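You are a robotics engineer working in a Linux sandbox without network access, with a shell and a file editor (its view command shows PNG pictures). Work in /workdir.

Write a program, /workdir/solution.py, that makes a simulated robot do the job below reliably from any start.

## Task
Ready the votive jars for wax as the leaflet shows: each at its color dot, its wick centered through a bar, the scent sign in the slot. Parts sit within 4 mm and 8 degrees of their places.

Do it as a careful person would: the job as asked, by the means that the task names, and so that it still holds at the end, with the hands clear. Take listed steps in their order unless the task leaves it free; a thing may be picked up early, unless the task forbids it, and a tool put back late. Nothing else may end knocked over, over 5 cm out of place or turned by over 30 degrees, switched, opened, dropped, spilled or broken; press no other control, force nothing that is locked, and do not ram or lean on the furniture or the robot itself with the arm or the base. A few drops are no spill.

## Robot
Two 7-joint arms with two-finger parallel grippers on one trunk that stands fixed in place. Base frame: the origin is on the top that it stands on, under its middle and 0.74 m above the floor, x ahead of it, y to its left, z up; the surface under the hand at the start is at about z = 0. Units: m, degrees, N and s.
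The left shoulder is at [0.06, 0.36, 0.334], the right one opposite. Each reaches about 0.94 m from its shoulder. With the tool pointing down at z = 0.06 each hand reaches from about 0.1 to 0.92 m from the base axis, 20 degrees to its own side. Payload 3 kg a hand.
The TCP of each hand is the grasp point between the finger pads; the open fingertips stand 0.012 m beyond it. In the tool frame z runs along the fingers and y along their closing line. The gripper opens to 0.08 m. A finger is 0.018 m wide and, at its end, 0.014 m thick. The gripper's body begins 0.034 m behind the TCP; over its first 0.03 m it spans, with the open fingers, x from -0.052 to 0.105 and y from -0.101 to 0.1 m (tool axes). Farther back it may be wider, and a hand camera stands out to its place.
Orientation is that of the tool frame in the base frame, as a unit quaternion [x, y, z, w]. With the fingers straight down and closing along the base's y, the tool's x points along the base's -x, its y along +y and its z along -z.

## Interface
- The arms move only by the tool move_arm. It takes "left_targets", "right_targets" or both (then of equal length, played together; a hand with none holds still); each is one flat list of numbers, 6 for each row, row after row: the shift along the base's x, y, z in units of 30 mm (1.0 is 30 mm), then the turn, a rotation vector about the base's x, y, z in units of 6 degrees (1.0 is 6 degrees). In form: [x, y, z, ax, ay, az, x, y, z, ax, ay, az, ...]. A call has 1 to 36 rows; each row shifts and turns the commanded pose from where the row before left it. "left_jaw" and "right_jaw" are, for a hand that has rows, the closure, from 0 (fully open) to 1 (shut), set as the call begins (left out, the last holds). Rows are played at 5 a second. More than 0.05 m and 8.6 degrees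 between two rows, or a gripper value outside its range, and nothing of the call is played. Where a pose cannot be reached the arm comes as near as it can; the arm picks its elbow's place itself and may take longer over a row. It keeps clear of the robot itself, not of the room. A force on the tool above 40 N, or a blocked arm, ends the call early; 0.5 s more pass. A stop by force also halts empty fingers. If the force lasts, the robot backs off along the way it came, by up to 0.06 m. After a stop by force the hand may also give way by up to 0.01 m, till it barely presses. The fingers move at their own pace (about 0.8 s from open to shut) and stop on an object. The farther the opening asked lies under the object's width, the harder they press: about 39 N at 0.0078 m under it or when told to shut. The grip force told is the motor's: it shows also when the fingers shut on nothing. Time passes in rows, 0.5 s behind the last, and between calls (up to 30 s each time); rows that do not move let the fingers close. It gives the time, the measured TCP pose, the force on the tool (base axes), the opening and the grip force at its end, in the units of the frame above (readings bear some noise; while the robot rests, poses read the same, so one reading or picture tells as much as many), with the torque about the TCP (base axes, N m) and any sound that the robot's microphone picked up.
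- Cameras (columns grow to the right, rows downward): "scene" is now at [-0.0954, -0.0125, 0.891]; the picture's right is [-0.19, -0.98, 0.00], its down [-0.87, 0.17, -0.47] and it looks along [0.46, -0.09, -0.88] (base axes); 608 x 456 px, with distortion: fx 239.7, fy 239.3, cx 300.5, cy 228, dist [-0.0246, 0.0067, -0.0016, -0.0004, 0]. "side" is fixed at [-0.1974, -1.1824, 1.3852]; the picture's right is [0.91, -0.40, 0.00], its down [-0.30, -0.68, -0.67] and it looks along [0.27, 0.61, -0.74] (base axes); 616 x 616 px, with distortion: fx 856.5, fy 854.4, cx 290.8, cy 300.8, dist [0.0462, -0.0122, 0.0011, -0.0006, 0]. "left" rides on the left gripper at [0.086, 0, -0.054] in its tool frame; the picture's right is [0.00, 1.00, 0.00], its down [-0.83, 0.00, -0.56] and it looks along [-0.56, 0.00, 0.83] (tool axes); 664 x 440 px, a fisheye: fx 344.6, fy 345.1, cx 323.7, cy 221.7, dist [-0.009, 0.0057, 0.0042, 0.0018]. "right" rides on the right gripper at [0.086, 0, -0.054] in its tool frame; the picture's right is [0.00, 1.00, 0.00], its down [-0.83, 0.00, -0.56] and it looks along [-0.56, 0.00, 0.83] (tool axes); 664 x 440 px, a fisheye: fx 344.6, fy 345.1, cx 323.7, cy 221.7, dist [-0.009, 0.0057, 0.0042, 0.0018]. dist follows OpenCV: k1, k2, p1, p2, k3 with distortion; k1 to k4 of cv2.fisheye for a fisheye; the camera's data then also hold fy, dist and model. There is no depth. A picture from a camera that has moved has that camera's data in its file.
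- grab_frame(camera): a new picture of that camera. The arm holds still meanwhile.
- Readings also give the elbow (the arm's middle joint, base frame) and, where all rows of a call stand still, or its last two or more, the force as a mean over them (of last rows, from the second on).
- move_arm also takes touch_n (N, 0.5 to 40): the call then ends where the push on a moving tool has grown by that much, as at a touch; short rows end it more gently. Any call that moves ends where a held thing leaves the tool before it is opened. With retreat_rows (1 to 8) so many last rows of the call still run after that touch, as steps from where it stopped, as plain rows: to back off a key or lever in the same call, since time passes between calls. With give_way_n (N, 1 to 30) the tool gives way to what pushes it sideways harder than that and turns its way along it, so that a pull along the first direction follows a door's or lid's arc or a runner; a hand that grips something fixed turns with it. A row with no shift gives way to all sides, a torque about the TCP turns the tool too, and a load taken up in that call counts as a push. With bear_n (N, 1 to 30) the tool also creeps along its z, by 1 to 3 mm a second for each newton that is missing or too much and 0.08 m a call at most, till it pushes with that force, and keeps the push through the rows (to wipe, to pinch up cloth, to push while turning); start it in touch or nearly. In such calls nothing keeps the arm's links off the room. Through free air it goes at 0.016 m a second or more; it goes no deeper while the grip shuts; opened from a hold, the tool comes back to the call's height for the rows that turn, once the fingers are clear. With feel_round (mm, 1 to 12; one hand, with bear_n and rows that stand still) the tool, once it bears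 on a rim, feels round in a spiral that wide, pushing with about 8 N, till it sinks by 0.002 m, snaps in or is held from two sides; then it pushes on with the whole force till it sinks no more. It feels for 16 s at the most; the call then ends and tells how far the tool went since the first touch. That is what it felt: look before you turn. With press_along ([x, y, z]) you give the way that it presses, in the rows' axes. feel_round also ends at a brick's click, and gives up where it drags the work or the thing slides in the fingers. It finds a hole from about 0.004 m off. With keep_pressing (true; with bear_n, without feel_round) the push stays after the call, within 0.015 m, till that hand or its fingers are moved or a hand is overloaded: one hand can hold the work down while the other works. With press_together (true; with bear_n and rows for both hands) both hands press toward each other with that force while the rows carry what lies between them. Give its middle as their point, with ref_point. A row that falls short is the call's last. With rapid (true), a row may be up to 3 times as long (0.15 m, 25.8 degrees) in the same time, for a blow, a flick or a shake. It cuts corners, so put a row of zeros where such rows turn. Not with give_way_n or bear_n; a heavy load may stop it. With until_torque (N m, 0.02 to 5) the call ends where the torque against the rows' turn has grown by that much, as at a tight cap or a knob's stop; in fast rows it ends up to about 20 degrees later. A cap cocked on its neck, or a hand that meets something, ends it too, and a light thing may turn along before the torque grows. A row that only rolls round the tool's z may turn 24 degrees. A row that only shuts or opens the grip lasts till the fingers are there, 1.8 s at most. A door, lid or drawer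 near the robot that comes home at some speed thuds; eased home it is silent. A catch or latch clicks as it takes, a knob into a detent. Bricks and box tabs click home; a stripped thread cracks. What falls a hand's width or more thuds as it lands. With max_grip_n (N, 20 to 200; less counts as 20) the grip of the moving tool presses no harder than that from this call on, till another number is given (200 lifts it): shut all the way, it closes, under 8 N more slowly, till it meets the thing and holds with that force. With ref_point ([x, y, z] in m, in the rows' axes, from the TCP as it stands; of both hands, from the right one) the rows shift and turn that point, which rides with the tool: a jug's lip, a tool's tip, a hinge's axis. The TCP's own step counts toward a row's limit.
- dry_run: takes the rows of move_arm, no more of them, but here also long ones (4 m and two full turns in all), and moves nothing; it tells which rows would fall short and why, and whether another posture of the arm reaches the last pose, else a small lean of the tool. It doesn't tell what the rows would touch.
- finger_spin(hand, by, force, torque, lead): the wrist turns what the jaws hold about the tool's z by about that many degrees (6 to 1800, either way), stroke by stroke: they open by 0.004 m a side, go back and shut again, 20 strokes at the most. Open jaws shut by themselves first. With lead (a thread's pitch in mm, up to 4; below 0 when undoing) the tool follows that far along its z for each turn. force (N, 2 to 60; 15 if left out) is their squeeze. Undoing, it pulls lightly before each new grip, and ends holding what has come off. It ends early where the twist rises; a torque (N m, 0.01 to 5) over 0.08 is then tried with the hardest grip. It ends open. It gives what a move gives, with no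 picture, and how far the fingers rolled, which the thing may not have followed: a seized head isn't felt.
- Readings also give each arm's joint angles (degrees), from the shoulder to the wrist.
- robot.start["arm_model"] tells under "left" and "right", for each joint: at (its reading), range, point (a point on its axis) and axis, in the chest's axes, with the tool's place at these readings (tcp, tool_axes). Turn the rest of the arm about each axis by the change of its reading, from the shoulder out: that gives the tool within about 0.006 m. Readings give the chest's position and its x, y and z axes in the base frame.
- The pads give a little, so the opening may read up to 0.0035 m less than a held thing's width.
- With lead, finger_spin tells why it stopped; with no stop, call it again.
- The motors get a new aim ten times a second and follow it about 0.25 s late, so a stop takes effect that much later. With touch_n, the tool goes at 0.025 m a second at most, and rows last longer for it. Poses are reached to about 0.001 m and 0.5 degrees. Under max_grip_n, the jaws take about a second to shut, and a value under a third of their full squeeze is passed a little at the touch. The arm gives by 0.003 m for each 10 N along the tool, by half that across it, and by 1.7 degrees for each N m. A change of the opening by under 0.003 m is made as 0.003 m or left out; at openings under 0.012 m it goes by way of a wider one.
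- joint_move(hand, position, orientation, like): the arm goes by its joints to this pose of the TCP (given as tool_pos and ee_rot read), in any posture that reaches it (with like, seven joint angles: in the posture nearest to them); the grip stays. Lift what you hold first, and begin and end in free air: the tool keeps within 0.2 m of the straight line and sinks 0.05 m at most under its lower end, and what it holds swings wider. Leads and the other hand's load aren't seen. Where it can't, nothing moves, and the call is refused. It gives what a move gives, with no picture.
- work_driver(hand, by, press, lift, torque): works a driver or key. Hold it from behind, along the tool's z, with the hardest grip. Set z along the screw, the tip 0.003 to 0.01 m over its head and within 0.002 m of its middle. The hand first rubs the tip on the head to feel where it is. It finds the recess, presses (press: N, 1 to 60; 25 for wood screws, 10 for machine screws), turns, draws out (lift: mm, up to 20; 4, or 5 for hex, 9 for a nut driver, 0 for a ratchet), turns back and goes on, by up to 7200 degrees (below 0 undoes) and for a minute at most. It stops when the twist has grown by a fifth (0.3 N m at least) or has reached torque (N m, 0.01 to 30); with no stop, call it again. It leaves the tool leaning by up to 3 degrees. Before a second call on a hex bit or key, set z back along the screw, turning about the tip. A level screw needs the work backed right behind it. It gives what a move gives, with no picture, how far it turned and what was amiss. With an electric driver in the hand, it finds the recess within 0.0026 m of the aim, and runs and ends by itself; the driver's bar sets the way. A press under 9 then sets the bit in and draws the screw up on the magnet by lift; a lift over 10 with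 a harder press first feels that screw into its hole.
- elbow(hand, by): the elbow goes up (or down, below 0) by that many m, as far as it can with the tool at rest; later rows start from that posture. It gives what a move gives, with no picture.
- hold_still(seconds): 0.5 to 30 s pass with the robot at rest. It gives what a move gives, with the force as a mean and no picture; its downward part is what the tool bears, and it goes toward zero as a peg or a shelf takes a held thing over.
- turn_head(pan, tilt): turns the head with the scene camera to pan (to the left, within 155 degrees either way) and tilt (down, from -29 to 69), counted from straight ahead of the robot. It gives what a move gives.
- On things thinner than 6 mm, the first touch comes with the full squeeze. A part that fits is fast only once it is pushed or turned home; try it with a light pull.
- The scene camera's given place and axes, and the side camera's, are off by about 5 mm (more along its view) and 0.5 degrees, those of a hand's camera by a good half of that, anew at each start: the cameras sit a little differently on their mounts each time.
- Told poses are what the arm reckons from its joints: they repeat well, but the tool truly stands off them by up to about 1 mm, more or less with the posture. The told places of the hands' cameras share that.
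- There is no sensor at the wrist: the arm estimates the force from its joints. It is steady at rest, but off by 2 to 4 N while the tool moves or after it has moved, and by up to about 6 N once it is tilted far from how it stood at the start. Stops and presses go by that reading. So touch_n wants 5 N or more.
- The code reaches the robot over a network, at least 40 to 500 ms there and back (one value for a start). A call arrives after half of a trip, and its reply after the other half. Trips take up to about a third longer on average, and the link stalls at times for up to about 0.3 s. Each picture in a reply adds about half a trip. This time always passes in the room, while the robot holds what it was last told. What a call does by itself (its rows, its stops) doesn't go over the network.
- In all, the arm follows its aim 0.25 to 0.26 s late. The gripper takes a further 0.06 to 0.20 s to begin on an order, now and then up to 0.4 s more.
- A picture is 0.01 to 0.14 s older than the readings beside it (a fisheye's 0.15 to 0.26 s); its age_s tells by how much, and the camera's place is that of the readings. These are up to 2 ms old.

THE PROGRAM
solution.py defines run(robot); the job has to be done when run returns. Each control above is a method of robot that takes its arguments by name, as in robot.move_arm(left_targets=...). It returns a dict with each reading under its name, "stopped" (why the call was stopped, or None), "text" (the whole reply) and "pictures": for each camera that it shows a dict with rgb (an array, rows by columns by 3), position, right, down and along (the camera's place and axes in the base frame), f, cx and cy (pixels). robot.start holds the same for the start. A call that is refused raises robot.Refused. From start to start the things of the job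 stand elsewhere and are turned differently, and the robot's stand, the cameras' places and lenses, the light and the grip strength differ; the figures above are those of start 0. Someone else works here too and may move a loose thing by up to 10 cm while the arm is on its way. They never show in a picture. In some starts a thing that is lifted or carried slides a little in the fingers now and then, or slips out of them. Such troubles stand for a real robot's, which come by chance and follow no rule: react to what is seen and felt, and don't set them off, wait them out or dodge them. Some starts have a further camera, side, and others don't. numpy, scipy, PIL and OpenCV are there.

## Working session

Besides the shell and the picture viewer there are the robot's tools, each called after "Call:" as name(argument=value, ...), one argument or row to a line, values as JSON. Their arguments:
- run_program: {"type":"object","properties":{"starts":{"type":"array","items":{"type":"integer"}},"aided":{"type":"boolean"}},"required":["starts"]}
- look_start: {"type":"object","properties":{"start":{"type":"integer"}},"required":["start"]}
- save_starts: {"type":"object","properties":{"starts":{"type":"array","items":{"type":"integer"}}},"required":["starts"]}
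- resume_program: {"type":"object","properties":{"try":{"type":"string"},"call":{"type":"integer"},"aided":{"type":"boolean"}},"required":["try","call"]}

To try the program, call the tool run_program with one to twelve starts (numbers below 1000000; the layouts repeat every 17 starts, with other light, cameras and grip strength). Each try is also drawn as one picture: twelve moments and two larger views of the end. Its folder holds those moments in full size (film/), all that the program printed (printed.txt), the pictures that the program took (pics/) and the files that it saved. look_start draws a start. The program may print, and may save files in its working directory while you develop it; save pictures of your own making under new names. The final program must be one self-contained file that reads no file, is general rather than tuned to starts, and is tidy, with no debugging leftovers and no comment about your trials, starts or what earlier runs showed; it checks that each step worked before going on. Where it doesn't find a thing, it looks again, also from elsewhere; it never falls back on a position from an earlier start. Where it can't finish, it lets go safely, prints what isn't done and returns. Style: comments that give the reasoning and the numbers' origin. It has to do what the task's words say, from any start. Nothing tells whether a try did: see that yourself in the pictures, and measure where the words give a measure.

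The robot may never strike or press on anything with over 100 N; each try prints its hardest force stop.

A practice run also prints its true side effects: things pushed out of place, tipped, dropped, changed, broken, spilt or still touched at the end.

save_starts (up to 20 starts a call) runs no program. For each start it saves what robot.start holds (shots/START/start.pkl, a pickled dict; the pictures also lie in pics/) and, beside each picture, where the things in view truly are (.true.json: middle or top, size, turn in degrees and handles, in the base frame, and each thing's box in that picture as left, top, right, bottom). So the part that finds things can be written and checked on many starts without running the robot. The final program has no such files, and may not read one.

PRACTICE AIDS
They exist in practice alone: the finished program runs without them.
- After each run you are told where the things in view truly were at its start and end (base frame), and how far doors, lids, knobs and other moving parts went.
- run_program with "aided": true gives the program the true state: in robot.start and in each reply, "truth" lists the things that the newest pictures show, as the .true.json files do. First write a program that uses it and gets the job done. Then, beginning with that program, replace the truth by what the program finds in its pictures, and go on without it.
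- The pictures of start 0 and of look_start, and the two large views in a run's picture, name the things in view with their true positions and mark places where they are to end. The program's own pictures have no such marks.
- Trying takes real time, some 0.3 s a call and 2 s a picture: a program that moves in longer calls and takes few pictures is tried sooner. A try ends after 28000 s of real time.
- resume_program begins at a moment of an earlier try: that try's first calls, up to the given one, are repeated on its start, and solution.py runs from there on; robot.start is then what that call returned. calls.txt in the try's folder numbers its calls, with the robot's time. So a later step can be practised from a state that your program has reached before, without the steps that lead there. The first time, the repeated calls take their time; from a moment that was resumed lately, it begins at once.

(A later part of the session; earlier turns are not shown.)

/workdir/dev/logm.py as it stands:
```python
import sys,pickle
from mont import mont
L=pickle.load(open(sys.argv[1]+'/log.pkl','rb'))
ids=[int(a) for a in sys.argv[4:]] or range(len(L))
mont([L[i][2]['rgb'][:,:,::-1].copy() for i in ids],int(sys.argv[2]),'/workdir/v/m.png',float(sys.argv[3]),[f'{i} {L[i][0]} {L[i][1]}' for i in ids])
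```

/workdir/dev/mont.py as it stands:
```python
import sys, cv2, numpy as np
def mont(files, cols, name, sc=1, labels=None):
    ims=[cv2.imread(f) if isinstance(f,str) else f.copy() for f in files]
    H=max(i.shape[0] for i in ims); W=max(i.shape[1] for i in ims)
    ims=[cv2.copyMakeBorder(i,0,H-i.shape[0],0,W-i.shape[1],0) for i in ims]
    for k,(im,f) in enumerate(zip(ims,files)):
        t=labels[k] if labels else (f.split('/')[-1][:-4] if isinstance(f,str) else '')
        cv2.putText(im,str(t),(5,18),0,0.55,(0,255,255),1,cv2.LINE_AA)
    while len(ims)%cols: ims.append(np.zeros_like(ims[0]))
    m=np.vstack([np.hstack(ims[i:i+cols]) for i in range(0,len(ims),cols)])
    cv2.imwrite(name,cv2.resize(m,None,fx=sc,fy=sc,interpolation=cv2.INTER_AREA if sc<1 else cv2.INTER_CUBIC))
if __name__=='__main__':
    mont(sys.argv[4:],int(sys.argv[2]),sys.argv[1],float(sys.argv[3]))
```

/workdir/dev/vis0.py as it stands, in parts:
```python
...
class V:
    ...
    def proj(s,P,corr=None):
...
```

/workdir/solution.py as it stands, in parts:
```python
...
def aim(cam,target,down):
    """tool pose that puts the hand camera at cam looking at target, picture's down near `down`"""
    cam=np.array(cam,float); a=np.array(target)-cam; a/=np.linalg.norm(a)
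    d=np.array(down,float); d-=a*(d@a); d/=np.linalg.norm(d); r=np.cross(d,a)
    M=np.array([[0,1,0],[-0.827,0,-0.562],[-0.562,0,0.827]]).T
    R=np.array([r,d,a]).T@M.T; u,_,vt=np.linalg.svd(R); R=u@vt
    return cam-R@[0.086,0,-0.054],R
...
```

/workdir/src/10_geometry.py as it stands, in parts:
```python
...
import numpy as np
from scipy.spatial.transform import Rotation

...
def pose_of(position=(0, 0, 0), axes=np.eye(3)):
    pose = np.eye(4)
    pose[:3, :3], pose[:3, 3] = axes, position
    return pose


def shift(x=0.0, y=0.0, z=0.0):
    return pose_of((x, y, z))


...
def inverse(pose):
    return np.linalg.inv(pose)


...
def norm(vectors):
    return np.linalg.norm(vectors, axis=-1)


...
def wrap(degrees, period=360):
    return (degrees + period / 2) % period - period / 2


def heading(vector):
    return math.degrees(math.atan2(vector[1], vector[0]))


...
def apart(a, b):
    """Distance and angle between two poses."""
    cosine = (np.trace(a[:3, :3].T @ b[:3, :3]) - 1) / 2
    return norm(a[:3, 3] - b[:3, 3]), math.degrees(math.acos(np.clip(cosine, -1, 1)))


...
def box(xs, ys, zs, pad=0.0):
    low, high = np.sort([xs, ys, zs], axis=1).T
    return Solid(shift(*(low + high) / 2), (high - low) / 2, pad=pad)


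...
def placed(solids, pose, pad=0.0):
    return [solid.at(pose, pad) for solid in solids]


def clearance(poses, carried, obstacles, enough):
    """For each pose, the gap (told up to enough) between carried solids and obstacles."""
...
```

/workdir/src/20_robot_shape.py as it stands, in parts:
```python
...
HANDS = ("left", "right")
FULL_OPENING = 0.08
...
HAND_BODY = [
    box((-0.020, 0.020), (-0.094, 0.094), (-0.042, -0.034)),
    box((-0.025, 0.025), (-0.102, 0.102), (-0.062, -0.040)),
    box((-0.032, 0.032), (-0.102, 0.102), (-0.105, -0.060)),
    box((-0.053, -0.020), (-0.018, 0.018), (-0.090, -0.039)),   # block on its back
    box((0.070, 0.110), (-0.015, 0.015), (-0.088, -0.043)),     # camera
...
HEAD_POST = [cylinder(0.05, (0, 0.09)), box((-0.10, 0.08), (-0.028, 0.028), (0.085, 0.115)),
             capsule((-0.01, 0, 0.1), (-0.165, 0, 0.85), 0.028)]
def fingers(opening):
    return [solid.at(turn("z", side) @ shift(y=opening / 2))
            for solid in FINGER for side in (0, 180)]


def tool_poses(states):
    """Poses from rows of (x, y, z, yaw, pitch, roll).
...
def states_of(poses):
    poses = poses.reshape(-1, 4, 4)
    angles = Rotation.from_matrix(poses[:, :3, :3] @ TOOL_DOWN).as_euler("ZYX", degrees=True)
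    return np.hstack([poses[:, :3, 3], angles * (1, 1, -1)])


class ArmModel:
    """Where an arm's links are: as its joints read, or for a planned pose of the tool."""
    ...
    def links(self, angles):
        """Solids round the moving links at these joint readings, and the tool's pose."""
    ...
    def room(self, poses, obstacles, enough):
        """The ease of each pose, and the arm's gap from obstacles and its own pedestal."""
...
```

View /workdir/v/m.png

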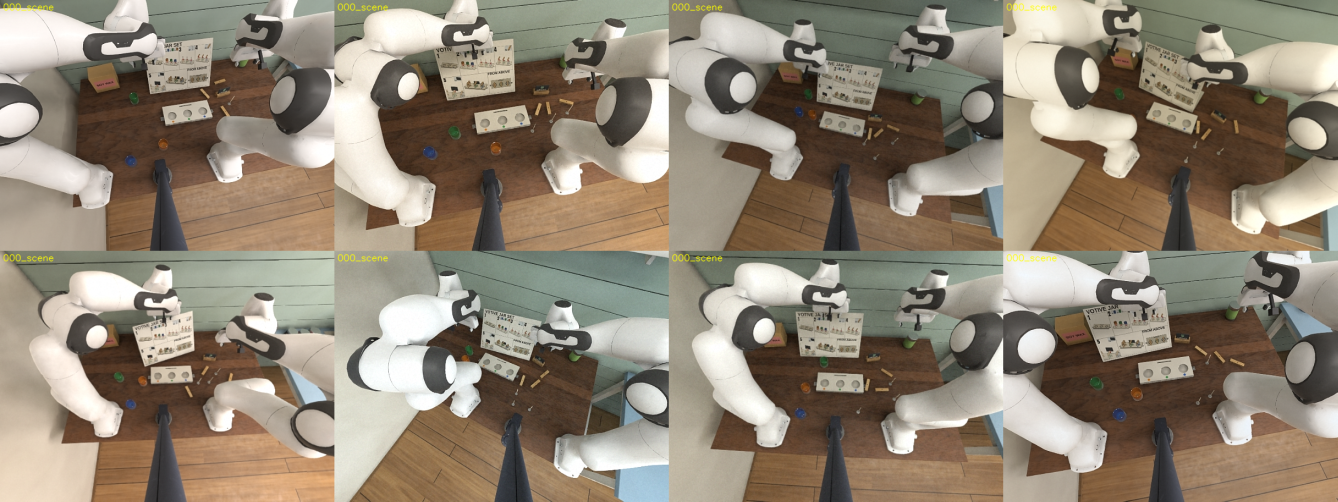

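```bash
cd /workdir; cat > src/50_arm.py <<'E'


# ----------------------------------------------------------------------------
# Moving an arm
# ----------------------------------------------------------------------------

class Trouble(Exception):
    """A step did not work; the message tells what was seen or felt."""


class NoWay(Trouble):
    """No free way was found, and nothing has moved."""


TRAVEL_GAP = 0.016      # kept from everything in free air: pose errors and cut corners
ROW_LENGTH, ROW_TURN = 0.04, 8.0        # a row may have 0.05 m and 8.6 degrees
SHIFT_UNIT, TURN_UNIT, MOST_ROWS = 0.03, 6.0, 36


def camera_pose(picture):
    left, _, right = np.linalg.svd(np.array([picture[k] for k in ("right", "down", "along")]).T)
    return pose_of(picture["position"], left @ right)


def rows_between(poses):
    shifts = np.diff(poses[:, :3, 3], axis=0) / SHIFT_UNIT
    turns = Rotation.from_matrix(poses[1:, :3, :3] @ poses[:-1, :3, :3].transpose(0, 2, 1))
    return np.hstack([shifts, turns.as_rotvec(degrees=True) / TURN_UNIT])


def straight(start, goal, step):
    """Poses on the straight line, both ends included."""
    distance, angle = apart(start, goal)
    shares = np.linspace(0, 1, 1 + max(1, math.ceil(max(distance / step, angle / ROW_TURN))))
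    spin = Rotation.from_matrix(goal[:3, :3] @ start[:3, :3].T).as_rotvec()
    poses = np.tile(start, (len(shares), 1, 1))
    poses[:, :3, :3] = Rotation.from_rotvec(np.outer(shares, spin)).as_matrix() @ start[:3, :3]
    poses[:, :3, 3] += np.outer(shares, goal[:3, 3] - start[:3, 3])
    return poses


class Arm:
    def __init__(self, bench, hand):
        self.bench, self.hand = bench, hand
        start = bench.robot.start
        told = start["arm_model"][hand]
        self.model = ArmModel(told, start["chest position"])
        self.pose = pose_of(self.model.chest + told["tcp"],
                            Rotation.from_matrix(np.array(told["tool_axes"]).T).as_matrix())
        self.mount = inverse(self.pose) @ camera_pose(start["pictures"][hand])
        self.mount_error = np.eye(4)        # told camera to true camera, once measured
        self.load, self.grip = None, None   # what is held, and its pose in the tool frame
        self.at_rest = True

    def reading(self, name):
        return self.bench.readings[f"{self.hand}_{name}"]

    @property
    def opening(self):
        return self.reading("opening")

    def solids(self):
        solids = self.model.links(self.reading("joint angles"))
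        return solids + (placed(self.load.shape.solids, self.pose @ self.grip) if self.load else [])

    def carried(self):
        load = placed(self.load.shape.solids, self.grip) if self.load else []
        return HAND_BODY + fingers(self.opening) + load

    def judge(self, poses, carried, obstacles, enough=0.03):
        """Ease and least gap of arm, hand and load at each pose."""
        ease, gaps = self.model.room(poses, obstacles, enough)
        hand = clearance(poses, carried, obstacles + self.model.pedestal, enough)
        return ease, np.minimum(gaps, hand)

    # Ways are planned in (radius, azimuth, height, yaw against the azimuth, pitch, roll)
    # about the shoulder. A line in these goes round the pedestal and winds no joint up.

    def _polar(self, pose):
        x, y, z, yaw, pitch, roll = states_of(pose)[0]
        offset = (x, y) - self.model.shoulder[:2]
        return np.array([norm(offset), heading(offset), z, wrap(yaw - heading(offset)), pitch, roll])

    def _poses(self, polar):
        radius, azimuth, z, yaw, pitch, roll = np.atleast_2d(polar).T
        x = self.model.shoulder[0] + radius * np.cos(np.radians(azimuth))
        y = self.model.shoulder[1] + radius * np.sin(np.radians(azimuth))
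        return tool_poses(np.stack([x, y, z, yaw + azimuth, pitch, roll], 1))

    @staticmethod
    def _extent(a, b):
        """Upper bounds of the tool's travel and turn between polar states."""
        step = b - a
        arc = np.maximum(a[..., 0], b[..., 0]) * np.radians(step[..., 1])
        return (np.sqrt(step[..., 0] ** 2 + arc ** 2 + step[..., 2] ** 2),
                np.hypot(step[..., 1] + step[..., 3], step[..., 4]) + np.abs(step[..., 5]))

    def _leg(self, a, b, step, angle):
        travel, turning = self._extent(a, b)
        return self._poses(np.linspace(a, b, 1 + max(1, math.ceil(max(travel / step,
                                                                      turning / angle)))))

    def route(self, start, goal, carried, obstacles):
        """The shortest free chain of polar states over a few likely ones, or None."""
        ends = np.array([self._polar(start), self._polar(goal)])
        nodes = list(ends)
        for height in (0.07, 0.11, 0.15, 0.2, 0.27, 0.36, 0.46):
            for radius, azimuth, z, yaw, pitch, roll in ends:
                if height > z - 0.02:
                    nodes += [(radius, azimuth, height, yaw, pitch, roll),
                              (np.clip(radius, 0.36, 0.5), azimuth, height, yaw, pitch / 2, 0)]
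            middle = ends.mean(0)
            nodes += [(radius, middle[1], height, middle[3], middle[4], 0)
                      for radius in (0.28, 0.38, 0.5)]
        nodes = np.array(nodes, float)
        end_poses = self._poses(ends)
        end_ease, end_gaps = self.judge(end_poses, carried, obstacles)
        if end_ease[1] < 0 or end_gaps[1] < 0:
            return None

        def is_free(poses):
            # Either end may be tighter than free air; the demand grows away from it.
            away = norm(poses[:, None, :3, 3] - end_poses[:, :3, 3])
            ease, gaps = self.judge(poses, carried, obstacles, TRAVEL_GAP)
            return ((gaps >= np.minimum(TRAVEL_GAP, (end_gaps - 0.002 + away / 8).min(1)))
                    & (ease >= np.minimum(0.1, (end_ease - 0.1 + away).min(1))))

        nodes = np.vstack([ends, nodes[2:][is_free(self._poses(nodes[2:]))]])
        travel, turning = self._extent(nodes[:, None], nodes[None])
        costs = np.hypot(travel, turning * ROW_LENGTH / ROW_TURN / 2) + 0.02
        proven = set()
        for _ in range(120):
            totals, before = dijkstra(costs, indices=0, return_predecessors=True)
            if np.isinf(totals[1]):
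                break
            chain = [1]
            while chain[0]:
                chain.insert(0, before[chain[0]])
            for leg in zip(chain, chain[1:]):
                if leg not in proven and not is_free(self._leg(*nodes[list(leg)], 0.015, 6)).all():
                    costs[leg] = costs[leg[::-1]] = np.inf
                    break
                proven.add(leg)
            else:
                return nodes[chain]
        return None

    def reaches(self, poses):
        """Asks the robot whether it could follow these poses from where it stands."""
        keep = np.unique(np.linspace(0, len(poses) - 1, MOST_ROWS).round().astype(int))
        rows = rows_between(np.concatenate([[self.pose], poses[keep]]))
        reply = self.bench.robot.dry_run(**{f"{self.hand}_targets": rows.ravel().tolist()})
        return not any("fall short" in key for key in reply)

    def play(self, rows, **options):
        """Plays rows; returns why the robot stopped early, if it did."""
        stopped = None
        for first in range(0, len(rows), MOST_ROWS):
            part = np.ravel(rows[first:first + MOST_ROWS]).tolist()
            self.at_rest = False
            self.bench.readings = self.bench.robot.move_arm(**{f"{self.hand}_targets": part},
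                                                            **options)
            self.pose = pose_of(self.reading("tool_pos"),
                                Rotation.from_quat(self.reading("ee_rot")).as_matrix())
            stopped = self.bench.readings["stopped"]
            if stopped:
                break
        return stopped

    def slide(self, goal, step=0.02, **options):
        """Goes straight to a pose; returns why it stopped early, if it did."""
        return self.play(rows_between(straight(self.pose, goal, step)), **options)

    def travel(self, goal, opening=None):
        """Goes to a pose through free air, with the empty fingers going to an opening."""
        carried = self.carried() + (fingers(opening) if opening is not None else [])
        chain = self.route(self.pose, goal, carried, self.bench.obstacles(self))
        if chain is None:
            raise NoWay(f"the {self.hand} hand has no free way")
        # Each leg repeats the pose before it: that row of rest keeps the corner sharp.
        step = ROW_LENGTH * (0.7 if self.load else 1)
        poses = np.concatenate([self._leg(a, b, step, ROW_TURN) for a, b in zip(chain, chain[1:])])
        if not self.reaches(poses[1:]):
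            raise NoWay(f"the {self.hand} arm would fall short")
        options = {} if opening is None else {f"{self.hand}_jaw": 1 - opening / FULL_OPENING}
        stopped = self.play(rows_between(poses), **options)
        distance, angle = apart(self.pose, goal)
        if stopped or distance > 0.008 or angle > 3:
            raise Trouble(f"the {self.hand} hand ended {1000 * distance:.0f} mm and "
                          f"{angle:.0f} degrees off its goal ({stopped or 'no stop'})")

    def set_fingers(self, opening, **options):
        """The rows of rest cover the gripper's delay and its slow, force-limited closing."""
        options[f"{self.hand}_jaw"] = float(np.clip(1 - opening / FULL_OPENING, 0, 1))
        self.play(np.zeros((7 if opening == 0 else 3, 6)), **options)

    def look(self):
        """A picture at rest. It is up to 0.26 s old, and the arm as much behind its aim."""
        if not self.at_rest:
            self.bench.readings = self.bench.robot.hold_still(seconds=0.5)
            self.at_rest = True
        picture = self.bench.robot.grab_frame(camera=self.hand)["pictures"][self.hand]
        # The camera's place is told more finely than the tool's.
        self.pose = camera_pose(picture) @ inverse(self.mount)
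        return View(picture, self)

    def pose_for_camera(self, position, yaw, pitch):
        pose = tool_poses((0, 0, 0, yaw, pitch, 0))[0]
        return shift(*position - (pose @ self.mount)[:3, 3]) @ pose

    def parking_pose(self):
        """High in front of the shoulder, camera straight down: the other arm passes below."""
        return tool_poses((*self.model.shoulder[:2] + (0.30, 0), 0.52, 0, 30, 0))[0]
E
sed -i 's/^from scipy.spatial.transform import Rotation/from scipy.sparse.csgraph import dijkstra\nfrom scipy.spatial.transform import Rotation/' src/10_geometry.py
cat > dev/e5.py <<'E'
import pickle, time
class View:
    def __init__(s, picture, arm):
        s.picture=picture
class Spy:
    def __init__(s, robot): s.r=robot; s.start=robot.start; s.log=[]; s.last=robot.start
    def __getattr__(s, name):
        f=getattr(s.r,name)
        if name=='Refused': return f
        def g(**kw):
            r=f(**kw)
            if name=='grab_frame': s.log.append(('survey',kw['camera'],r['pictures'][kw['camera']],dict({k:v for k,v in s.last.items() if k not in('pictures','text')},truth=r.get('truth'))))
            elif name=='dry_run':
                if not hasattr(s.__class__,'said'): s.__class__.said=1; print(r)
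            else: s.last=r
            return r
        return g
class Bench:
    def __init__(s, robot):
        s.robot=robot; s.readings=robot.start
        s.arms=[Arm(s,h) for h in HANDS]
        s.fixed=[box((-1,2),(-2,2),(-1,0.12)), box((0.45,2),(-2,2),(-1,0.22)), box((0.80,2),(-2,2),(-1,2)), box((0.6,2),(-2,2),(0.85,2)), box((-2,2),(0.64,2),(-1,2))]+placed(HEAD_POST,np.eye(4),0.01)
    def obstacles(s, arm):
        o=[a for a in s.arms if a is not arm][0]
        return s.fixed+placed(o.solids()+o.model.pedestal,np.eye(4),0.015)
def run(robot):
    spy=Spy(robot); b=Bench(spy)
    L,R=b.arms
    try:
        for a in b.arms:
            p=a.pose.copy(); p[2,3]=max(p[2,3],0.32); a.slide(p)
        order=sorted(b.arms,key=lambda a:abs(a.pose[1,3]),reverse=True)
        for a in order:
            t=time.process_time(); a.travel(a.parking_pose(),0.0); print(a.hand,'parked',round(time.process_time()-t,2),a.reading('joint angles'))
        for a in (R,L):
            s=np.sign(a.model.shoulder[1])
            a.look()
            for c,yaw,pitch in [((0.36,0.38*s,0.44),0,34),((0.34,0.0,0.44),0,34),((0.26,0.12*s,0.34),0,15)]:
                t=time.process_time()
                try:
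                    a.travel(a.pose_for_camera(np.array(c),yaw,pitch)); a.look()
                except Trouble as e: print('  ',e)
                print(a.hand,c,round(time.process_time()-t,2),a.reading('joint angles'))
            a.travel(a.parking_pose())
    finally:
        pickle.dump(spy.log,open('log.pkl','wb'))
E
cat src/10_geometry.py src/20_robot_shape.py src/50_arm.py dev/e5.py > solution.py
```

```text
(no output)
```

Call:
run_program(
  starts=[0],
  aided=true,
)

```text
start 0: the program ran to its end; ended at 39 s after 38 calls; force stops 0; side effects: none; picture: runs/007_start0/film.png
truly, at the start (base frame, m): amber votive jar middle [0.437, 0.102, 0.031], turned -127.0 degrees; tabbed wick middle [0.215, -0.281, 0.045], turned -99.0 degrees; wick bar middle [0.391, -0.345, 0.007], turned -16.0 degrees; green votive jar middle [0.487, 0.253, 0.031], turned -95.0 degrees; tabbed wick middle [0.319, -0.404, 0.045], turned -128.0 degrees; wick bar middle [0.471, -0.432, 0.007], turned -48.0 degrees; blue votive jar middle [0.238, 0.131, 0.031], turned -57.0 degrees; tabbed wick middle [0.195, -0.4, 0.006], turned -110.0 degrees; wick bar middle [0.438, -0.507, 0.007], turned 6.0 degrees; scent sign middle [0.548, -0.323, 0.038], turned -95.0 degrees; leaflet middle [0.64, 0.004, 0.133], turned -87.0 degrees; sign block middle [0.548, -0.323, 0.013], turned -95.0 degrees; scent oil tin middle [0.699, -0.62, 0.055], turned 0.0 degrees
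truly, at the end (base frame, m): amber votive jar middle [0.437, 0.102, 0.031], turned -127.0 degrees; tabbed wick middle [0.215, -0.281, 0.045], turned -99.0 degrees; wick bar middle [0.391, -0.345, 0.007], turned -16.0 degrees; green votive jar middle [0.487, 0.253, 0.031], turned -95.0 degrees; tabbed wick middle [0.319, -0.404, 0.045], turned -128.0 degrees; wick bar middle [0.471, -0.432, 0.007], turned -48.0 degrees; blue votive jar middle [0.238, 0.131, 0.031], turned -57.0 degrees; tabbed wick middle [0.195, -0.4, 0.006], turned -110.0 degrees; wick bar middle [0.438, -0.507, 0.007], turned 6.0 degrees; scent sign middle [0.548, -0.323, 0.038], turned -95.0 degrees
{'stopped': None, 'text': 'every row is in reach', 'every row is in reach': '', 'truth': [{'name': 'amber votive jar', 'centre': [0.437, 0.102, 0.031], 'size': [0.054, 0.054, 0.062], 'yaw': -127.0, 'tilt': 0, 'foot_top_z': [0.0, 0.062]}, {'name': 'tabbed wick', 'centre': [0.215, -0.281, 0.045], 'size': [0.02, 0.02, 0.09], 'yaw': -99.0, 'tilt': 0, 'foot_top_z': [0.0, 0.09]}, {'name': 'wick bar', 'centre': [0.391, -0.345, 0.007], 'size': [0.084, 0.018, 0.014], 'yaw': -16.0, 'tilt': 0, 'foot_top_z': [0.0, 0.014]}, {'name': 'green votive jar', 'centre': [0.487, 0.253, 0.031], 'size': [0.054, 0.054, 0.062], 'yaw': -95.0, 'tilt': 0, 'foot_top_z': [0.0, 0.062]}, {'name': 'tabbed wick', 'centre': [0.319, -0.404, 0.045], 'size': [0.02, 0.02, 0.09], 'yaw': -128.0, 'tilt': 0, 'foot_top_z': [0.0, 0.09]}, {'name': 'wick bar', 'centre': [0.471, -0.432, 0.007], 'size': [0.084, 0.018, 0.014], 'yaw': -48.0, 'tilt': 0, 'foot_top_z': [0.0, 0.014]}, {'name': 'blue votive jar', 'centre': [0.238, 0.131, 0.031], 'size': [0.054, 0.054, 0.062], 'yaw': -57.0, 'tilt': 0, 'foot_top_z': [0.0, 0.062]}, {'name': 'tabbed wick', 'centre':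 [0.195, -0.4, 0.006], 'size': [0.02, 0.02, 0.09], 'yaw': -110.0, 'tilt': 96, 'foot_top_z': [-0.011, 0.022]}, {'name': 'wick bar', 'centre': [0.438, -0.507, 0.007], 'size': [0.084, 0.018, 0.014], 'yaw': 6.0, 'tilt': 0, 'foot_top_z': [0.0, 0.014]}, {'name': 'scent sign', 'centre': [0.548, -0.323, 0.038], 'size': [0.08, 0.005, 0.06], 'yaw': -95.0, 'tilt': 0, 'foot_top_z': [0.008, 0.068]}, {'name': 'leaflet', 'centre': [0.64, 0.004, 0.133], 'size': [0.42, 0.193, 0.265], 'yaw': -87.0, 'tilt': 0, 'foot_top_z': [0.0, 0.265]}, {'name': 'sign block', 'centre': [0.548, -0.323, 0.013], 'size': [0.094, 0.032, 0.026], 'yaw': -95.0, 'tilt': 0, 'foot_top_z': [0.0, 0.026]}], 'pictures': {}}
right parked 0.06 [24.8, -26.3, -18.6, 113.8, -3.8, 120.8, 9.0]
left parked 0.07 [21.9, -25.8, -16.7, 113.6, -3.1, 120.9, 7.8]
right (0.36, np.float64(-0.38), 0.44) 0.06 [24.2, -15.8, -24.8, 130.1, -5.4, 98.1, 2.9]
right (0.34, 0.0, 0.44) 0.07 [41.0, 4.1, -1.6, 110.8, 20.8, 92.5, 35.3]
right (0.26, np.float64(-0.12), 0.34) 0.05 [42.4, -20.8, -4.8, 149.4, 8.5, 63.7, 33.7]
left (0.36, np.float64(0.38), 0.44) 0.05 [19.7, -15.5, -20.7, 130.1, -4.7, 98.4, 1.9]
left (0.34, 0.0, 0.44) 0.07 [37.0, 3.7, 2.4, 110.9, 20.6, 92.5, 35.2]
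left (0.26, np.float64(0.12), 0.34) 0.06 [38.8, -20.9, -1.1, 149.1, 9.5, 64.4, 32.8]
```

```bash
cd /workdir; sed -i "s/if not hasattr(s.__class__,'said'): s.__class__.said=1; print(r)/pass/; /print(a.hand,c,round/d; s/; print(a.hand,'parked'.*$//" dev/e5.py; cat src/10_geometry.py src/20_robot_shape.py src/50_arm.py dev/e5.py > solution.py; python3 -c "import ast;ast.parse(open('solution.py').read())"; python3 dev/logm.py runs/007_start0 3 0.75 0 1 2 3 4 5
```

```text
(no output)
```

View /workdir/v/m.png

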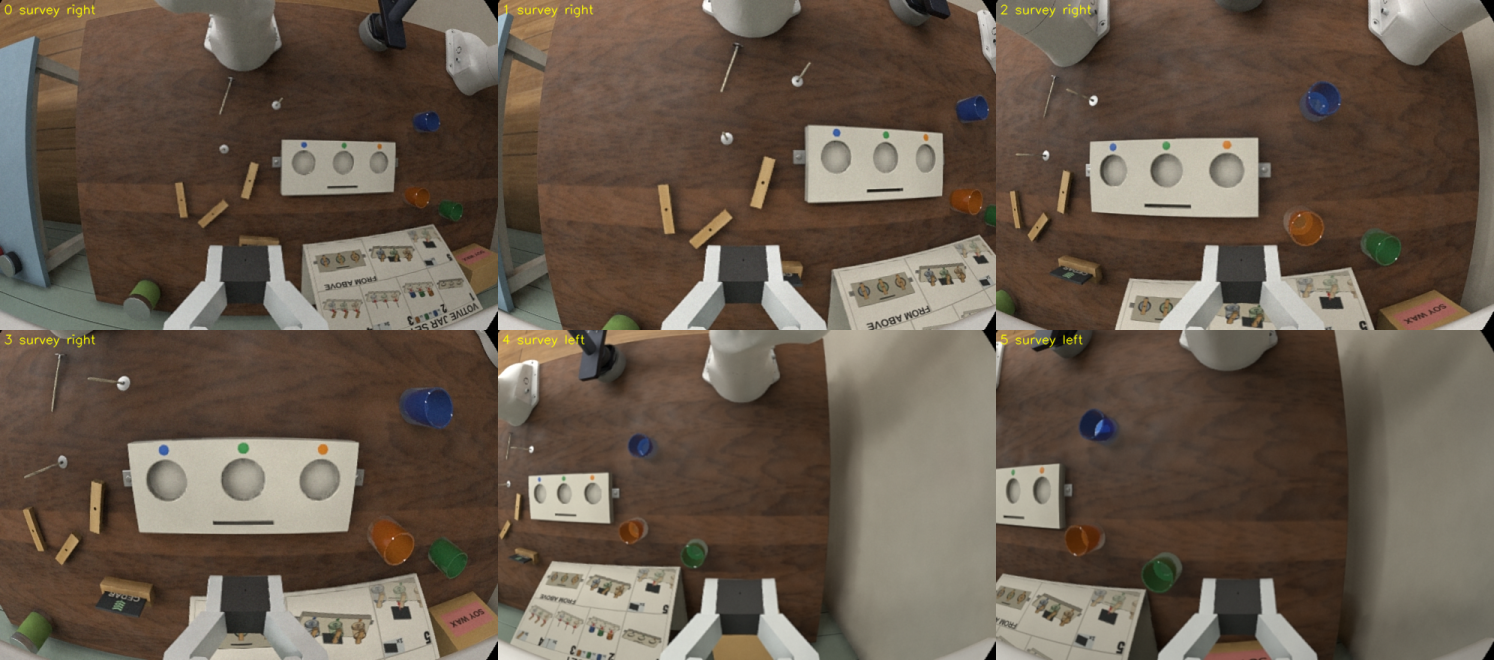

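Call:
run_program(
  starts=[1,5,7,9,10,11,12,13,14],
  aided=true,
)

```text
start 1: the program ran to its end; ended at 36 s after 38 calls; force stops 0; side effects: none; picture: runs/008_start1/film.png
truly, at the start (base frame, m): amber votive jar middle [0.169, -0.034, 0.031], turned 176.0 degrees; tabbed wick middle [0.183, -0.389, 0.045], turned -88.0 degrees; wick bar middle [0.484, -0.375, 0.007], turned 22.0 degrees; green votive jar middle [0.515, 0.101, 0.031], turned 23.0 degrees; tabbed wick middle [0.381, -0.517, 0.045], turned -88.0 degrees; wick bar middle [0.324, -0.464, 0.007], turned 14.0 degrees; blue votive jar middle [0.106, 0.154, 0.031], turned 42.0 degrees; tabbed wick middle [0.221, -0.458, 0.045], turned -86.0 degrees; wick bar middle [0.565, -0.509, 0.007], turned -80.0 degrees; scent sign middle [0.462, -0.492, 0.038], turned -82.0 degrees; sign block middle [0.462, -0.492, 0.013], turned -82.0 degrees; leaflet middle [0.645, -0.22, 0.133], turned -91.0 degrees; soy wax box middle [0.689, 0.28, 0.07], turned -84.0 degrees; scent oil tin middle [0.699, -0.72, 0.055], turned 0.0 degrees
truly, at the end (base frame, m): amber votive jar middle [0.169, -0.034, 0.031], turned 176.0 degrees; tabbed wick middle [0.183, -0.389, 0.045], turned -88.0 degrees; wick bar middle [0.484, -0.375, 0.007], turned 22.0 degrees; green votive jar middle [0.515, 0.101, 0.031], turned 23.0 degrees; tabbed wick middle [0.381, -0.517, 0.045], turned -88.0 degrees; wick bar middle [0.324, -0.464, 0.007], turned 14.0 degrees; blue votive jar middle [0.106, 0.154, 0.031], turned 42.0 degrees; tabbed wick middle [0.221, -0.458, 0.045], turned -86.0 degrees; wick bar middle [0.565, -0.509, 0.007], turned -80.0 degrees; scent sign middle [0.462, -0.492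, 0.038], turned -82.0 degrees

start 5: the program ran to its end; ended at 36 s after 38 calls; force stops 0; side effects: none; picture: runs/008_start5/film.png
truly, at the start (base frame, m): amber votive jar middle [0.295, 0.233, 0.031], turned 83.0 degrees; tabbed wick middle [0.186, -0.185, 0.045], turned -123.0 degrees; wick bar middle [0.373, -0.229, 0.007], turned -19.0 degrees; green votive jar middle [0.428, 0.224, 0.031], turned 39.0 degrees; tabbed wick middle [0.248, -0.253, 0.045], turned -62.0 degrees; wick bar middle [0.336, -0.282, 0.007], turned -1.0 degrees; blue votive jar middle [0.105, 0.237, 0.031], turned -134.0 degrees; tabbed wick middle [0.123, -0.241, 0.045], turned -63.0 degrees; wick bar middle [0.345, -0.382, 0.007], turned -170.0 degrees; scent sign middle [0.45, -0.324, 0.038], turned -81.0 degrees; scent oil tin middle [0.699, -0.52, 0.055], turned 0.0 degrees; leaflet middle [0.591, -0.086, 0.133], turned -91.0 degrees; sign block middle [0.45, -0.324, 0.013], turned -81.0 degrees
truly, at the end (base frame, m): amber votive jar middle [0.295, 0.233, 0.031], turned 83.0 degrees; tabbed wick middle [0.186, -0.185, 0.045], turned -123.0 degrees; wick bar middle [0.373, -0.229, 0.007], turned -19.0 degrees; green votive jar middle [0.428, 0.224, 0.031], turned 39.0 degrees; tabbed wick middle [0.248, -0.253, 0.045], turned -62.0 degrees; wick bar middle [0.336, -0.282, 0.007], turned -1.0 degrees; blue votive jar middle [0.105, 0.237, 0.031], turned -134.0 degrees; tabbed wick middle [0.123, -0.241, 0.045], turned -63.0 degrees; wick bar middle [0.345, -0.382, 0.007], turned -170.0 degrees; scent sign middle [0.45, -0.324, 0.038], turned -81.0 degrees

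start 7: the program ran to its end; ended at 43 s after 38 calls; force stops 0; side effects: none; picture: runs/008_start7/film.png
truly, at the start (base frame, m): amber votive jar middle [0.407, 0.286, 0.031], turned -69.0 degrees; tabbed wick middle [0.255, -0.138, 0.045], turned -104.0 degrees; wick bar middle [0.56, -0.079, 0.007], turned 162.0 degrees; green votive jar middle [0.391, 0.379, 0.031], turned -75.0 degrees; tabbed wick middle [0.309, -0.256, 0.045], turned -107.0 degrees; wick bar middle [0.326, -0.19, 0.007], turned 35.0 degrees; blue votive jar middle [0.237, 0.267, 0.031], turned -86.0 degrees; tabbed wick middle [0.142, -0.186, 0.045], turned -86.0 degrees; wick bar middle [0.401, -0.297, 0.007], turned -25.0 degrees; scent sign middle [0.496, -0.206, 0.038], turned -63.0 degrees; leaflet middle [0.624, 0.21, 0.133], turned -79.0 degrees; sign block middle [0.496, -0.206, 0.013], turned -63.0 degrees; scent oil tin middle [0.699, -0.42, 0.055], turned 0.0 degrees
truly, at the end (base frame, m): amber votive jar middle [0.407, 0.286, 0.031], turned -69.0 degrees; tabbed wick middle [0.255, -0.138, 0.045], turned -104.0 degrees; wick bar middle [0.56, -0.079, 0.007], turned 162.0 degrees; green votive jar middle [0.391, 0.379, 0.031], turned -75.0 degrees; tabbed wick middle [0.309, -0.256, 0.045], turned -107.0 degrees; wick bar middle [0.326, -0.19, 0.007], turned 35.0 degrees; blue votive jar middle [0.237, 0.267, 0.031], turned -86.0 degrees; tabbed wick middle [0.142, -0.186, 0.045], turned -86.0 degrees; wick bar middle [0.401, -0.297, 0.007], turned -25.0 degrees; scent sign middle [0.496, -0.206, 0.038], turned -63.0 degrees

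start 9: the program ran to its end; ended at 39 s after 38 calls; force stops 0; side effects: none; picture: runs/008_start9/film.png
truly, at the start (base frame, m): amber votive jar middle [0.203, 0.074, 0.031], turned 65.0 degrees; tabbed wick middle [0.302, -0.242, 0.045], turned -119.0 degrees; wick bar middle [0.249, -0.139, 0.007], turned -110.0 degrees; green votive jar middle [0.347, 0.21, 0.031], turned 129.0 degrees; tabbed wick middle [0.37, -0.226, 0.045], turned -59.0 degrees; wick bar middle [0.322, -0.342, 0.007], turned -36.0 degrees; blue votive jar middle [0.058, 0.194, 0.031], turned 140.0 degrees; tabbed wick middle [0.231, -0.273, 0.045], turned -110.0 degrees; wick bar middle [0.435, -0.427, 0.007], turned 14.0 degrees; scent sign middle [0.53, -0.246, 0.038], turned -65.0 degrees; leaflet middle [0.62, 0.035, 0.133], turned -88.0 degrees; sign block middle [0.53, -0.246, 0.013], turned -65.0 degrees; scent oil tin middle [0.699, -0.52, 0.055], turned 0.0 degrees
truly, at the end (base frame, m): amber votive jar middle [0.203, 0.074, 0.031], turned 65.0 degrees; tabbed wick middle [0.302, -0.242, 0.045], turned -119.0 degrees; wick bar middle [0.249, -0.139, 0.007], turned -110.0 degrees; green votive jar middle [0.347, 0.21, 0.031], turned 129.0 degrees; tabbed wick middle [0.37, -0.226, 0.045], turned -59.0 degrees; wick bar middle [0.322, -0.342, 0.007], turned -36.0 degrees; blue votive jar middle [0.058, 0.194, 0.031], turned 140.0 degrees; tabbed wick middle [0.231, -0.273, 0.045], turned -110.0 degrees; wick bar middle [0.435, -0.427, 0.007], turned 14.0 degrees; scent sign middle [0.53, -0.246, 0.038], turned -65.0 degrees

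start 10: the program ran to its end; ended at 36 s after 38 calls; force stops 0; side effects: none; picture: runs/008_start10/film.png
truly, at the start (base frame, m): amber votive jar middle [0.24, 0.4, 0.031], turned 22.0 degrees; tabbed wick middle [0.23, -0.012, 0.045], turned -125.0 degrees; wick bar middle [0.354, 0.008, 0.009], turned 13.0 degrees; green votive jar middle [0.392, 0.569, 0.031], turned -20.0 degrees; tabbed wick middle [0.13, 0.01, 0.045], turned -63.0 degrees; wick bar middle [0.326, -0.054, 0.007], turned -19.0 degrees; blue votive jar middle [0.199, 0.578, 0.031], turned 115.0 degrees; tabbed wick middle [0.241, -0.153, 0.045], turned -61.0 degrees; wick bar middle [0.444, -0.214, 0.007], turned 19.0 degrees; scent sign middle [0.466, -0.095, 0.038], turned -111.0 degrees; leaflet middle [0.573, 0.264, 0.133], turned -99.0 degrees; sign block middle [0.466, -0.095, 0.013], turned -111.0 degrees; soy wax box middle [0.689, 0.68, 0.07], turned -84.0 degrees
truly, at the end (base frame, m): amber votive jar middle [0.24, 0.4, 0.031], turned 22.0 degrees; tabbed wick middle [0.23, -0.012, 0.045], turned -125.0 degrees; wick bar middle [0.354, 0.008, 0.009], turned 13.0 degrees; green votive jar middle [0.392, 0.569, 0.031], turned -20.0 degrees; tabbed wick middle [0.13, 0.01, 0.045], turned -63.0 degrees; wick bar middle [0.326, -0.054, 0.007], turned -19.0 degrees; blue votive jar middle [0.199, 0.578, 0.031], turned 115.0 degrees; tabbed wick middle [0.241, -0.153, 0.045], turned -61.0 degrees; wick bar middle [0.444, -0.214, 0.007], turned 19.0 degrees; scent sign middle [0.466, -0.095, 0.038], turned -111.0 degrees

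start 11: the program ran to its end; ended at 43 s after 38 calls; force stops 0; side effects: none; picture: runs/008_start11/film.png
truly, at the start (base frame, m): amber votive jar middle [0.257, 0.135, 0.031], turned -116.0 degrees; tabbed wick middle [0.24, -0.262, 0.045], turned -62.0 degrees; wick bar middle [0.174, -0.183, 0.007], turned 20.0 degrees; green votive jar middle [0.296, 0.305, 0.031], turned 88.0 degrees; tabbed wick middle [0.308, -0.407, 0.045], turned -104.0 degrees; wick bar middle [0.334, -0.326, 0.007], turned 143.0 degrees; blue votive jar middle [0.096, 0.208, 0.031], turned 112.0 degrees; tabbed wick middle [0.242, -0.341, 0.045], turned -105.0 degrees; wick bar middle [0.261, -0.502, 0.007], turned 154.0 degrees; scent sign middle [0.44, -0.376, 0.038], turned -100.0 degrees; leaflet middle [0.548, -0.042, 0.133], turned -72.0 degrees; sign block middle [0.44, -0.376, 0.013], turned -100.0 degrees; scent oil tin middle [0.649, -0.57, 0.055], turned 0.0 degrees
truly, at the end (base frame, m): amber votive jar middle [0.257, 0.135, 0.031], turned -116.0 degrees; tabbed wick middle [0.24, -0.262, 0.045], turned -62.0 degrees; wick bar middle [0.174, -0.183, 0.007], turned 20.0 degrees; green votive jar middle [0.296, 0.305, 0.031], turned 88.0 degrees; tabbed wick middle [0.308, -0.407, 0.045], turned -104.0 degrees; wick bar middle [0.334, -0.326, 0.007], turned 143.0 degrees; blue votive jar middle [0.096, 0.208, 0.031], turned 112.0 degrees; tabbed wick middle [0.242, -0.341, 0.045], turned -105.0 degrees; wick bar middle [0.261, -0.502, 0.007], turned 154.0 degrees; scent sign middle [0.44, -0.376, 0.038], turned -100.0 degrees

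start 12: the program ran to its end; ended at 41 s after 38 calls; force stops 0; side effects: none; picture: runs/008_start12/film.png
truly, at the start (base frame, m): amber votive jar middle [0.285, 0.526, 0.031], turned 2.0 degrees; tabbed wick middle [0.22, 0.068, 0.045], turned -110.0 degrees; wick bar middle [0.332, 0.069, 0.007], turned 5.0 degrees; green votive jar middle [0.375, 0.553, 0.031], turned 69.0 degrees; tabbed wick middle [0.142, 0.057, 0.045], turned -91.0 degrees; wick bar middle [0.351, -0.026, 0.007], turned -24.0 degrees; blue votive jar middle [0.165, 0.523, 0.031], turned 14.0 degrees; tabbed wick middle [0.157, -0.056, 0.045], turned -56.0 degrees; wick bar middle [0.455, -0.061, 0.007], turned 156.0 degrees; scent sign middle [0.54, 0.018, 0.038], turned -105.0 degrees; sign block middle [0.54, 0.018, 0.013], turned -105.0 degrees; leaflet middle [0.588, 0.308, 0.133], turned -82.0 degrees; scent oil tin middle [0.699, -0.22, 0.055], turned 0.0 degrees
truly, at the end (base frame, m): amber votive jar middle [0.285, 0.526, 0.031], turned 2.0 degrees; tabbed wick middle [0.22, 0.068, 0.045], turned -110.0 degrees; wick bar middle [0.332, 0.069, 0.007], turned 5.0 degrees; green votive jar middle [0.375, 0.553, 0.031], turned 69.0 degrees; tabbed wick middle [0.142, 0.057, 0.045], turned -91.0 degrees; wick bar middle [0.351, -0.026, 0.007], turned -24.0 degrees; blue votive jar middle [0.165, 0.523, 0.031], turned 14.0 degrees; tabbed wick middle [0.157, -0.056, 0.045], turned -56.0 degrees; wick bar middle [0.455, -0.061, 0.007], turned 156.0 degrees; scent sign middle [0.54, 0.018, 0.038], turned -105.0 degrees

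start 13: the program ran to its end; ended at 37 s after 38 calls; force stops 0; side effects: none; picture: runs/008_start13/film.png
truly, at the start (base frame, m): amber votive jar middle [0.214, 0.151, 0.031], turned -61.0 degrees; tabbed wick middle [0.12, -0.064, 0.045], turned -86.0 degrees; wick bar middle [0.39, -0.198, 0.007], turned 57.0 degrees; green votive jar middle [0.443, 0.223, 0.031], turned -179.0 degrees; tabbed wick middle [0.241, -0.204, 0.045], turned -114.0 degrees; wick bar middle [0.414, -0.315, 0.007], turned 163.0 degrees; blue votive jar middle [0.324, 0.382, 0.031], turned -178.0 degrees; tabbed wick middle [0.271, -0.356, 0.045], turned -79.0 degrees; wick bar middle [0.45, -0.392, 0.007], turned 166.0 degrees; scent sign middle [0.455, -0.194, 0.038], turned -89.0 degrees; leaflet middle [0.608, 0.012, 0.133], turned -96.0 degrees; scent oil tin middle [0.699, -0.47, 0.055], turned 0.0 degrees; sign block middle [0.455, -0.194, 0.013], turned -89.0 degrees; soy wax box middle [0.689, 0.53, 0.07], turned -84.0 degrees
truly, at the end (base frame, m): amber votive jar middle [0.214, 0.151, 0.031], turned -61.0 degrees; tabbed wick middle [0.12, -0.064, 0.045], turned -86.0 degrees; wick bar middle [0.39, -0.198, 0.007], turned 57.0 degrees; green votive jar middle [0.443, 0.223, 0.031], turned -179.0 degrees; tabbed wick middle [0.241, -0.204, 0.045], turned -114.0 degrees; wick bar middle [0.414, -0.315, 0.007], turned 163.0 degrees; blue votive jar middle [0.324, 0.382, 0.031], turned -178.0 degrees; tabbed wick middle [0.271, -0.356, 0.045], turned -79.0 degrees; wick bar middle [0.45, -0.392, 0.007], turned 166.0 degrees; scent sign middle [0.455, -0.194, 0.038], turned -89.0 degrees

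start 14: the program ran to its end; ended at 37 s after 38 calls; force stops 0; side effects: none; picture: runs/008_start14/film.png
truly, at the start (base frame, m): amber votive jar middle [0.251, 0.194, 0.031], turned -24.0 degrees; tabbed wick middle [0.126, -0.136, 0.045], turned -101.0 degrees; wick bar middle [0.304, -0.198, 0.007], turned -14.0 degrees; green votive jar middle [0.45, 0.095, 0.031], turned 0.0 degrees; tabbed wick middle [0.322, -0.354, 0.045], turned -91.0 degrees; wick bar middle [0.275, -0.291, 0.007], turned 94.0 degrees; blue votive jar middle [0.091, 0.203, 0.031], turned 16.0 degrees; tabbed wick middle [0.217, -0.365, 0.045], turned -109.0 degrees; wick bar middle [0.4, -0.336, 0.007], turned -127.0 degrees; scent sign middle [0.513, -0.248, 0.038], turned -79.0 degrees; leaflet middle [0.611, 0.064, 0.133], turned -89.0 degrees; scent oil tin middle [0.649, -0.52, 0.055], turned 0.0 degrees; sign block middle [0.513, -0.248, 0.013], turned -79.0 degrees
truly, at the end (base frame, m): amber votive jar middle [0.251, 0.194, 0.031], turned -24.0 degrees; tabbed wick middle [0.126, -0.136, 0.045], turned -101.0 degrees; wick bar middle [0.304, -0.198, 0.007], turned -14.0 degrees; green votive jar middle [0.45, 0.095, 0.031], turned 0.0 degrees; tabbed wick middle [0.322, -0.354, 0.045], turned -91.0 degrees; wick bar middle [0.275, -0.291, 0.007], turned 94.0 degrees; blue votive jar middle [0.091, 0.203, 0.031], turned 16.0 degrees; tabbed wick middle [0.217, -0.365, 0.045], turned -109.0 degrees; wick bar middle [0.4, -0.336, 0.007], turned -127.0 degrees; scent sign middle [0.513, -0.248, 0.038], turned -79.0 degrees
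```

```bash
cd /workdir; cat > dev/c1.py <<'E'
from vis0 import *
import glob
import matplotlib
E
python3 -c "import matplotlib" 2>&1; cat > dev/c1.py <<'E'
from vis0 import *
import glob
np.set_printoptions(precision=2,suppress=True,linewidth=200)
crops=[]
for f in sorted(glob.glob('../runs/00[78]*/log.pkl')):
    L=pickle.load(open(f,'rb'))
    for i in (2,6):
        tag,cam,p,r=L[i]; v=V(p)
        g=np.stack(np.meshgrid(np.arange(.15,.5,.01),np.arange(-.4,.4,.01),[0]),-1).reshape(-1,3)
        def col(P):
            uv=v.proj(P).round().astype(int); ok=(uv[:,0]>=0)&(uv[:,0]<664)&(uv[:,1]>=0)&(uv[:,1]<320)
            return v.img[uv[ok,1],uv[ok,0]]
        c=col(g); tab=np.median(c,0); w=np.median(c[c.min(1)>0.9*np.percentile(c.min(1),96)],0)
        out=[f.split('/')[2][4:],cam[0],tab,w,tab/w]
        for nm,z in (('amber',.03),('green',.03),('blue',.03),('wick bar',.014)):
            P=np.array([[*t['centre'][:2],z] for t in r['truth'] if t['name'].startswith(nm)])
            if len(P):
                if nm=='wick bar':
                    y=np.radians([t['yaw'] for t in r['truth'] if t['name'].startswith(nm)]); P=P+0.02*np.c_[np.cos(y),np.sin(y),0*y]
                cc=col(P)
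                if len(cc): out.append(nm[:2]); out.append(np.median(cc,0)/w)
        print(*out)
E
cd dev; python3 c1.py; python3 - <<'E'
import pickle,glob
from mont import mont
ims=[];lb=[]
for f in sorted(glob.glob('../runs/008*/log.pkl')):
    L=pickle.load(open(f,'rb')); k=2 if len(ims)%2 else 6
    ims.append(L[k][2]['rgb'][:,:,::-1].copy()); lb.append(f.split('/')[2])
mont(ims,3,'/workdir/v/m.png',0.8,lb)
E
```

```text
Traceback (most recent call last):
  File "<string>", line 1, in <module>
    import matplotlib
ModuleNotFoundError: No module named 'matplotlib'
start0 r [84. 63. 50.] [197. 191. 175.] [0.43 0.33 0.29] am [0.57 0.39 0.2 ] bl [0.3  0.38 0.58] wi [0.89 0.74 0.53]
start0 l [76. 57. 44.] [182. 178. 161.] [0.42 0.32 0.27] am [0.52 0.35 0.17] bl [0.24 0.33 0.55] wi [0.9  0.75 0.53]
start1 r [81. 61. 47.] [190. 188. 176.] [0.43 0.32 0.27] am [0.61 0.37 0.15] bl [0.18 0.31 0.64] wi [1.01 0.85 0.63]
start1 l [89. 65. 49.] [216. 209. 189.] [0.41 0.31 0.26] am [0.59 0.39 0.19] bl [0.25 0.36 0.65] wi [0.95 0.79 0.59]
start10 r [95. 72. 55.] [209. 201. 177.] [0.45 0.36 0.31] am [0.69 0.39 0.16] gr [0.2  0.42 0.24] bl [0.17 0.26 0.57] wi [0.9  0.74 0.5 ]
start10 l [91. 69. 53.] [202.  194.  171.5] [0.45 0.36 0.31] am [0.62 0.31 0.08] gr [0.19 0.41 0.24] bl [0.15 0.25 0.54] wi [0.91 0.75 0.54]
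start11 r [72. 53. 39.] [174. 166. 149.] [0.41 0.32 0.26] am [0.66 0.45 0.26] gr [0.27 0.55 0.34] bl [0.16 0.26 0.58] wi [0.94 0.82 0.62]
start11 l [85. 61. 47.] [207. 195. 177.] [0.41 0.31 0.27] am [0.62 0.42 0.21] gr [0.27 0.54 0.35] bl [0.29 0.38 0.69] wi [0.9  0.78 0.6 ]
start12 r [81. 63. 49.] [178. 178. 163.] [0.46 0.35 0.3 ] am [0.81 0.42 0.12] gr [0.22 0.53 0.31] bl [0.21 0.35 0.73] wi [0.9  0.74 0.52]
start12 l [79. 61. 46.] [180. 179. 161.] [0.44 0.34 0.29] am [0.82 0.42 0.12] gr [0.23 0.52 0.3 ] bl [0.21 0.34 0.75] wi [0.9  0.73 0.52]
start13 r [75. 57. 43.] [181. 179. 163.] [0.41 0.32 0.26] am [0.64 0.42 0.23] gr [0.33 0.6  0.42] bl [0.22 0.37 0.8 ] wi [0.82 0.69 0.51]
start13 l [85. 63. 47.] [204. 197. 176.] [0.42 0.32 0.27] am [0.76 0.49 0.26] gr [0.26 0.55 0.35] bl [0.32 0.47 0.89] wi [0.9  0.74 0.51]
start14 r [85. 61. 46.] [198. 186. 167.] [0.43 0.33 0.28] am [0.73 0.42 0.16] gr [0.24 0.44 0.29] bl [0.22 0.34 0.66] wi [0.91 0.76 0.59]
start14 l [72. 48. 35.] [176. 158. 139.] [0.41 0.3  0.25] am [0.57 0.38 0.21] gr [0.22 0.39 0.25] bl [0.12 0.18 0.44] wi [0.92 0.77 0.58]
start5 r [78. 63. 49.] [182. 187. 173.] [0.43 0.34 0.28] am [0.86 0.56 0.32] gr [0.21 0.5  0.31] bl [0.18 0.29 0.6 ] wi [0.93 0.78 0.61]
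start5 l [69. 51. 38.] [175. 168. 150.] [0.39 0.3  0.25] am [0.63 0.4  0.18] gr [0.25 0.5  0.31] bl [0.15 0.21 0.49] wi [0.94 0.79 0.59]
start7 r [73. 56. 42.] [166. 162. 143.] [0.44 0.35 0.29] am [0.81 0.46 0.17] gr [0.24 0.51 0.31] bl [0.25 0.39 0.75] wi [0.96 0.8  0.58]
start7 l [72. 53. 40.] [164. 155. 139.] [0.44 0.34 0.29] am [0.81 0.48 0.24] gr [0.2  0.48 0.26] bl [0.21 0.33 0.7 ] wi [0.97 0.82 0.6 ]
start9 r [87. 61. 43.] [195. 176. 149.] [0.45 0.35 0.29] am [0.63 0.4  0.19] gr [0.31 0.53 0.38] bl [0.16 0.22 0.49] wi [0.95 0.8  0.59]
start9 l [83. 59. 43.] [195. 180. 155.] [0.43 0.33 0.28] am [0.63 0.37 0.14] gr [0.22 0.47 0.28] bl [0.29 0.37 0.65] wi [0.92 0.77 0.57]
```

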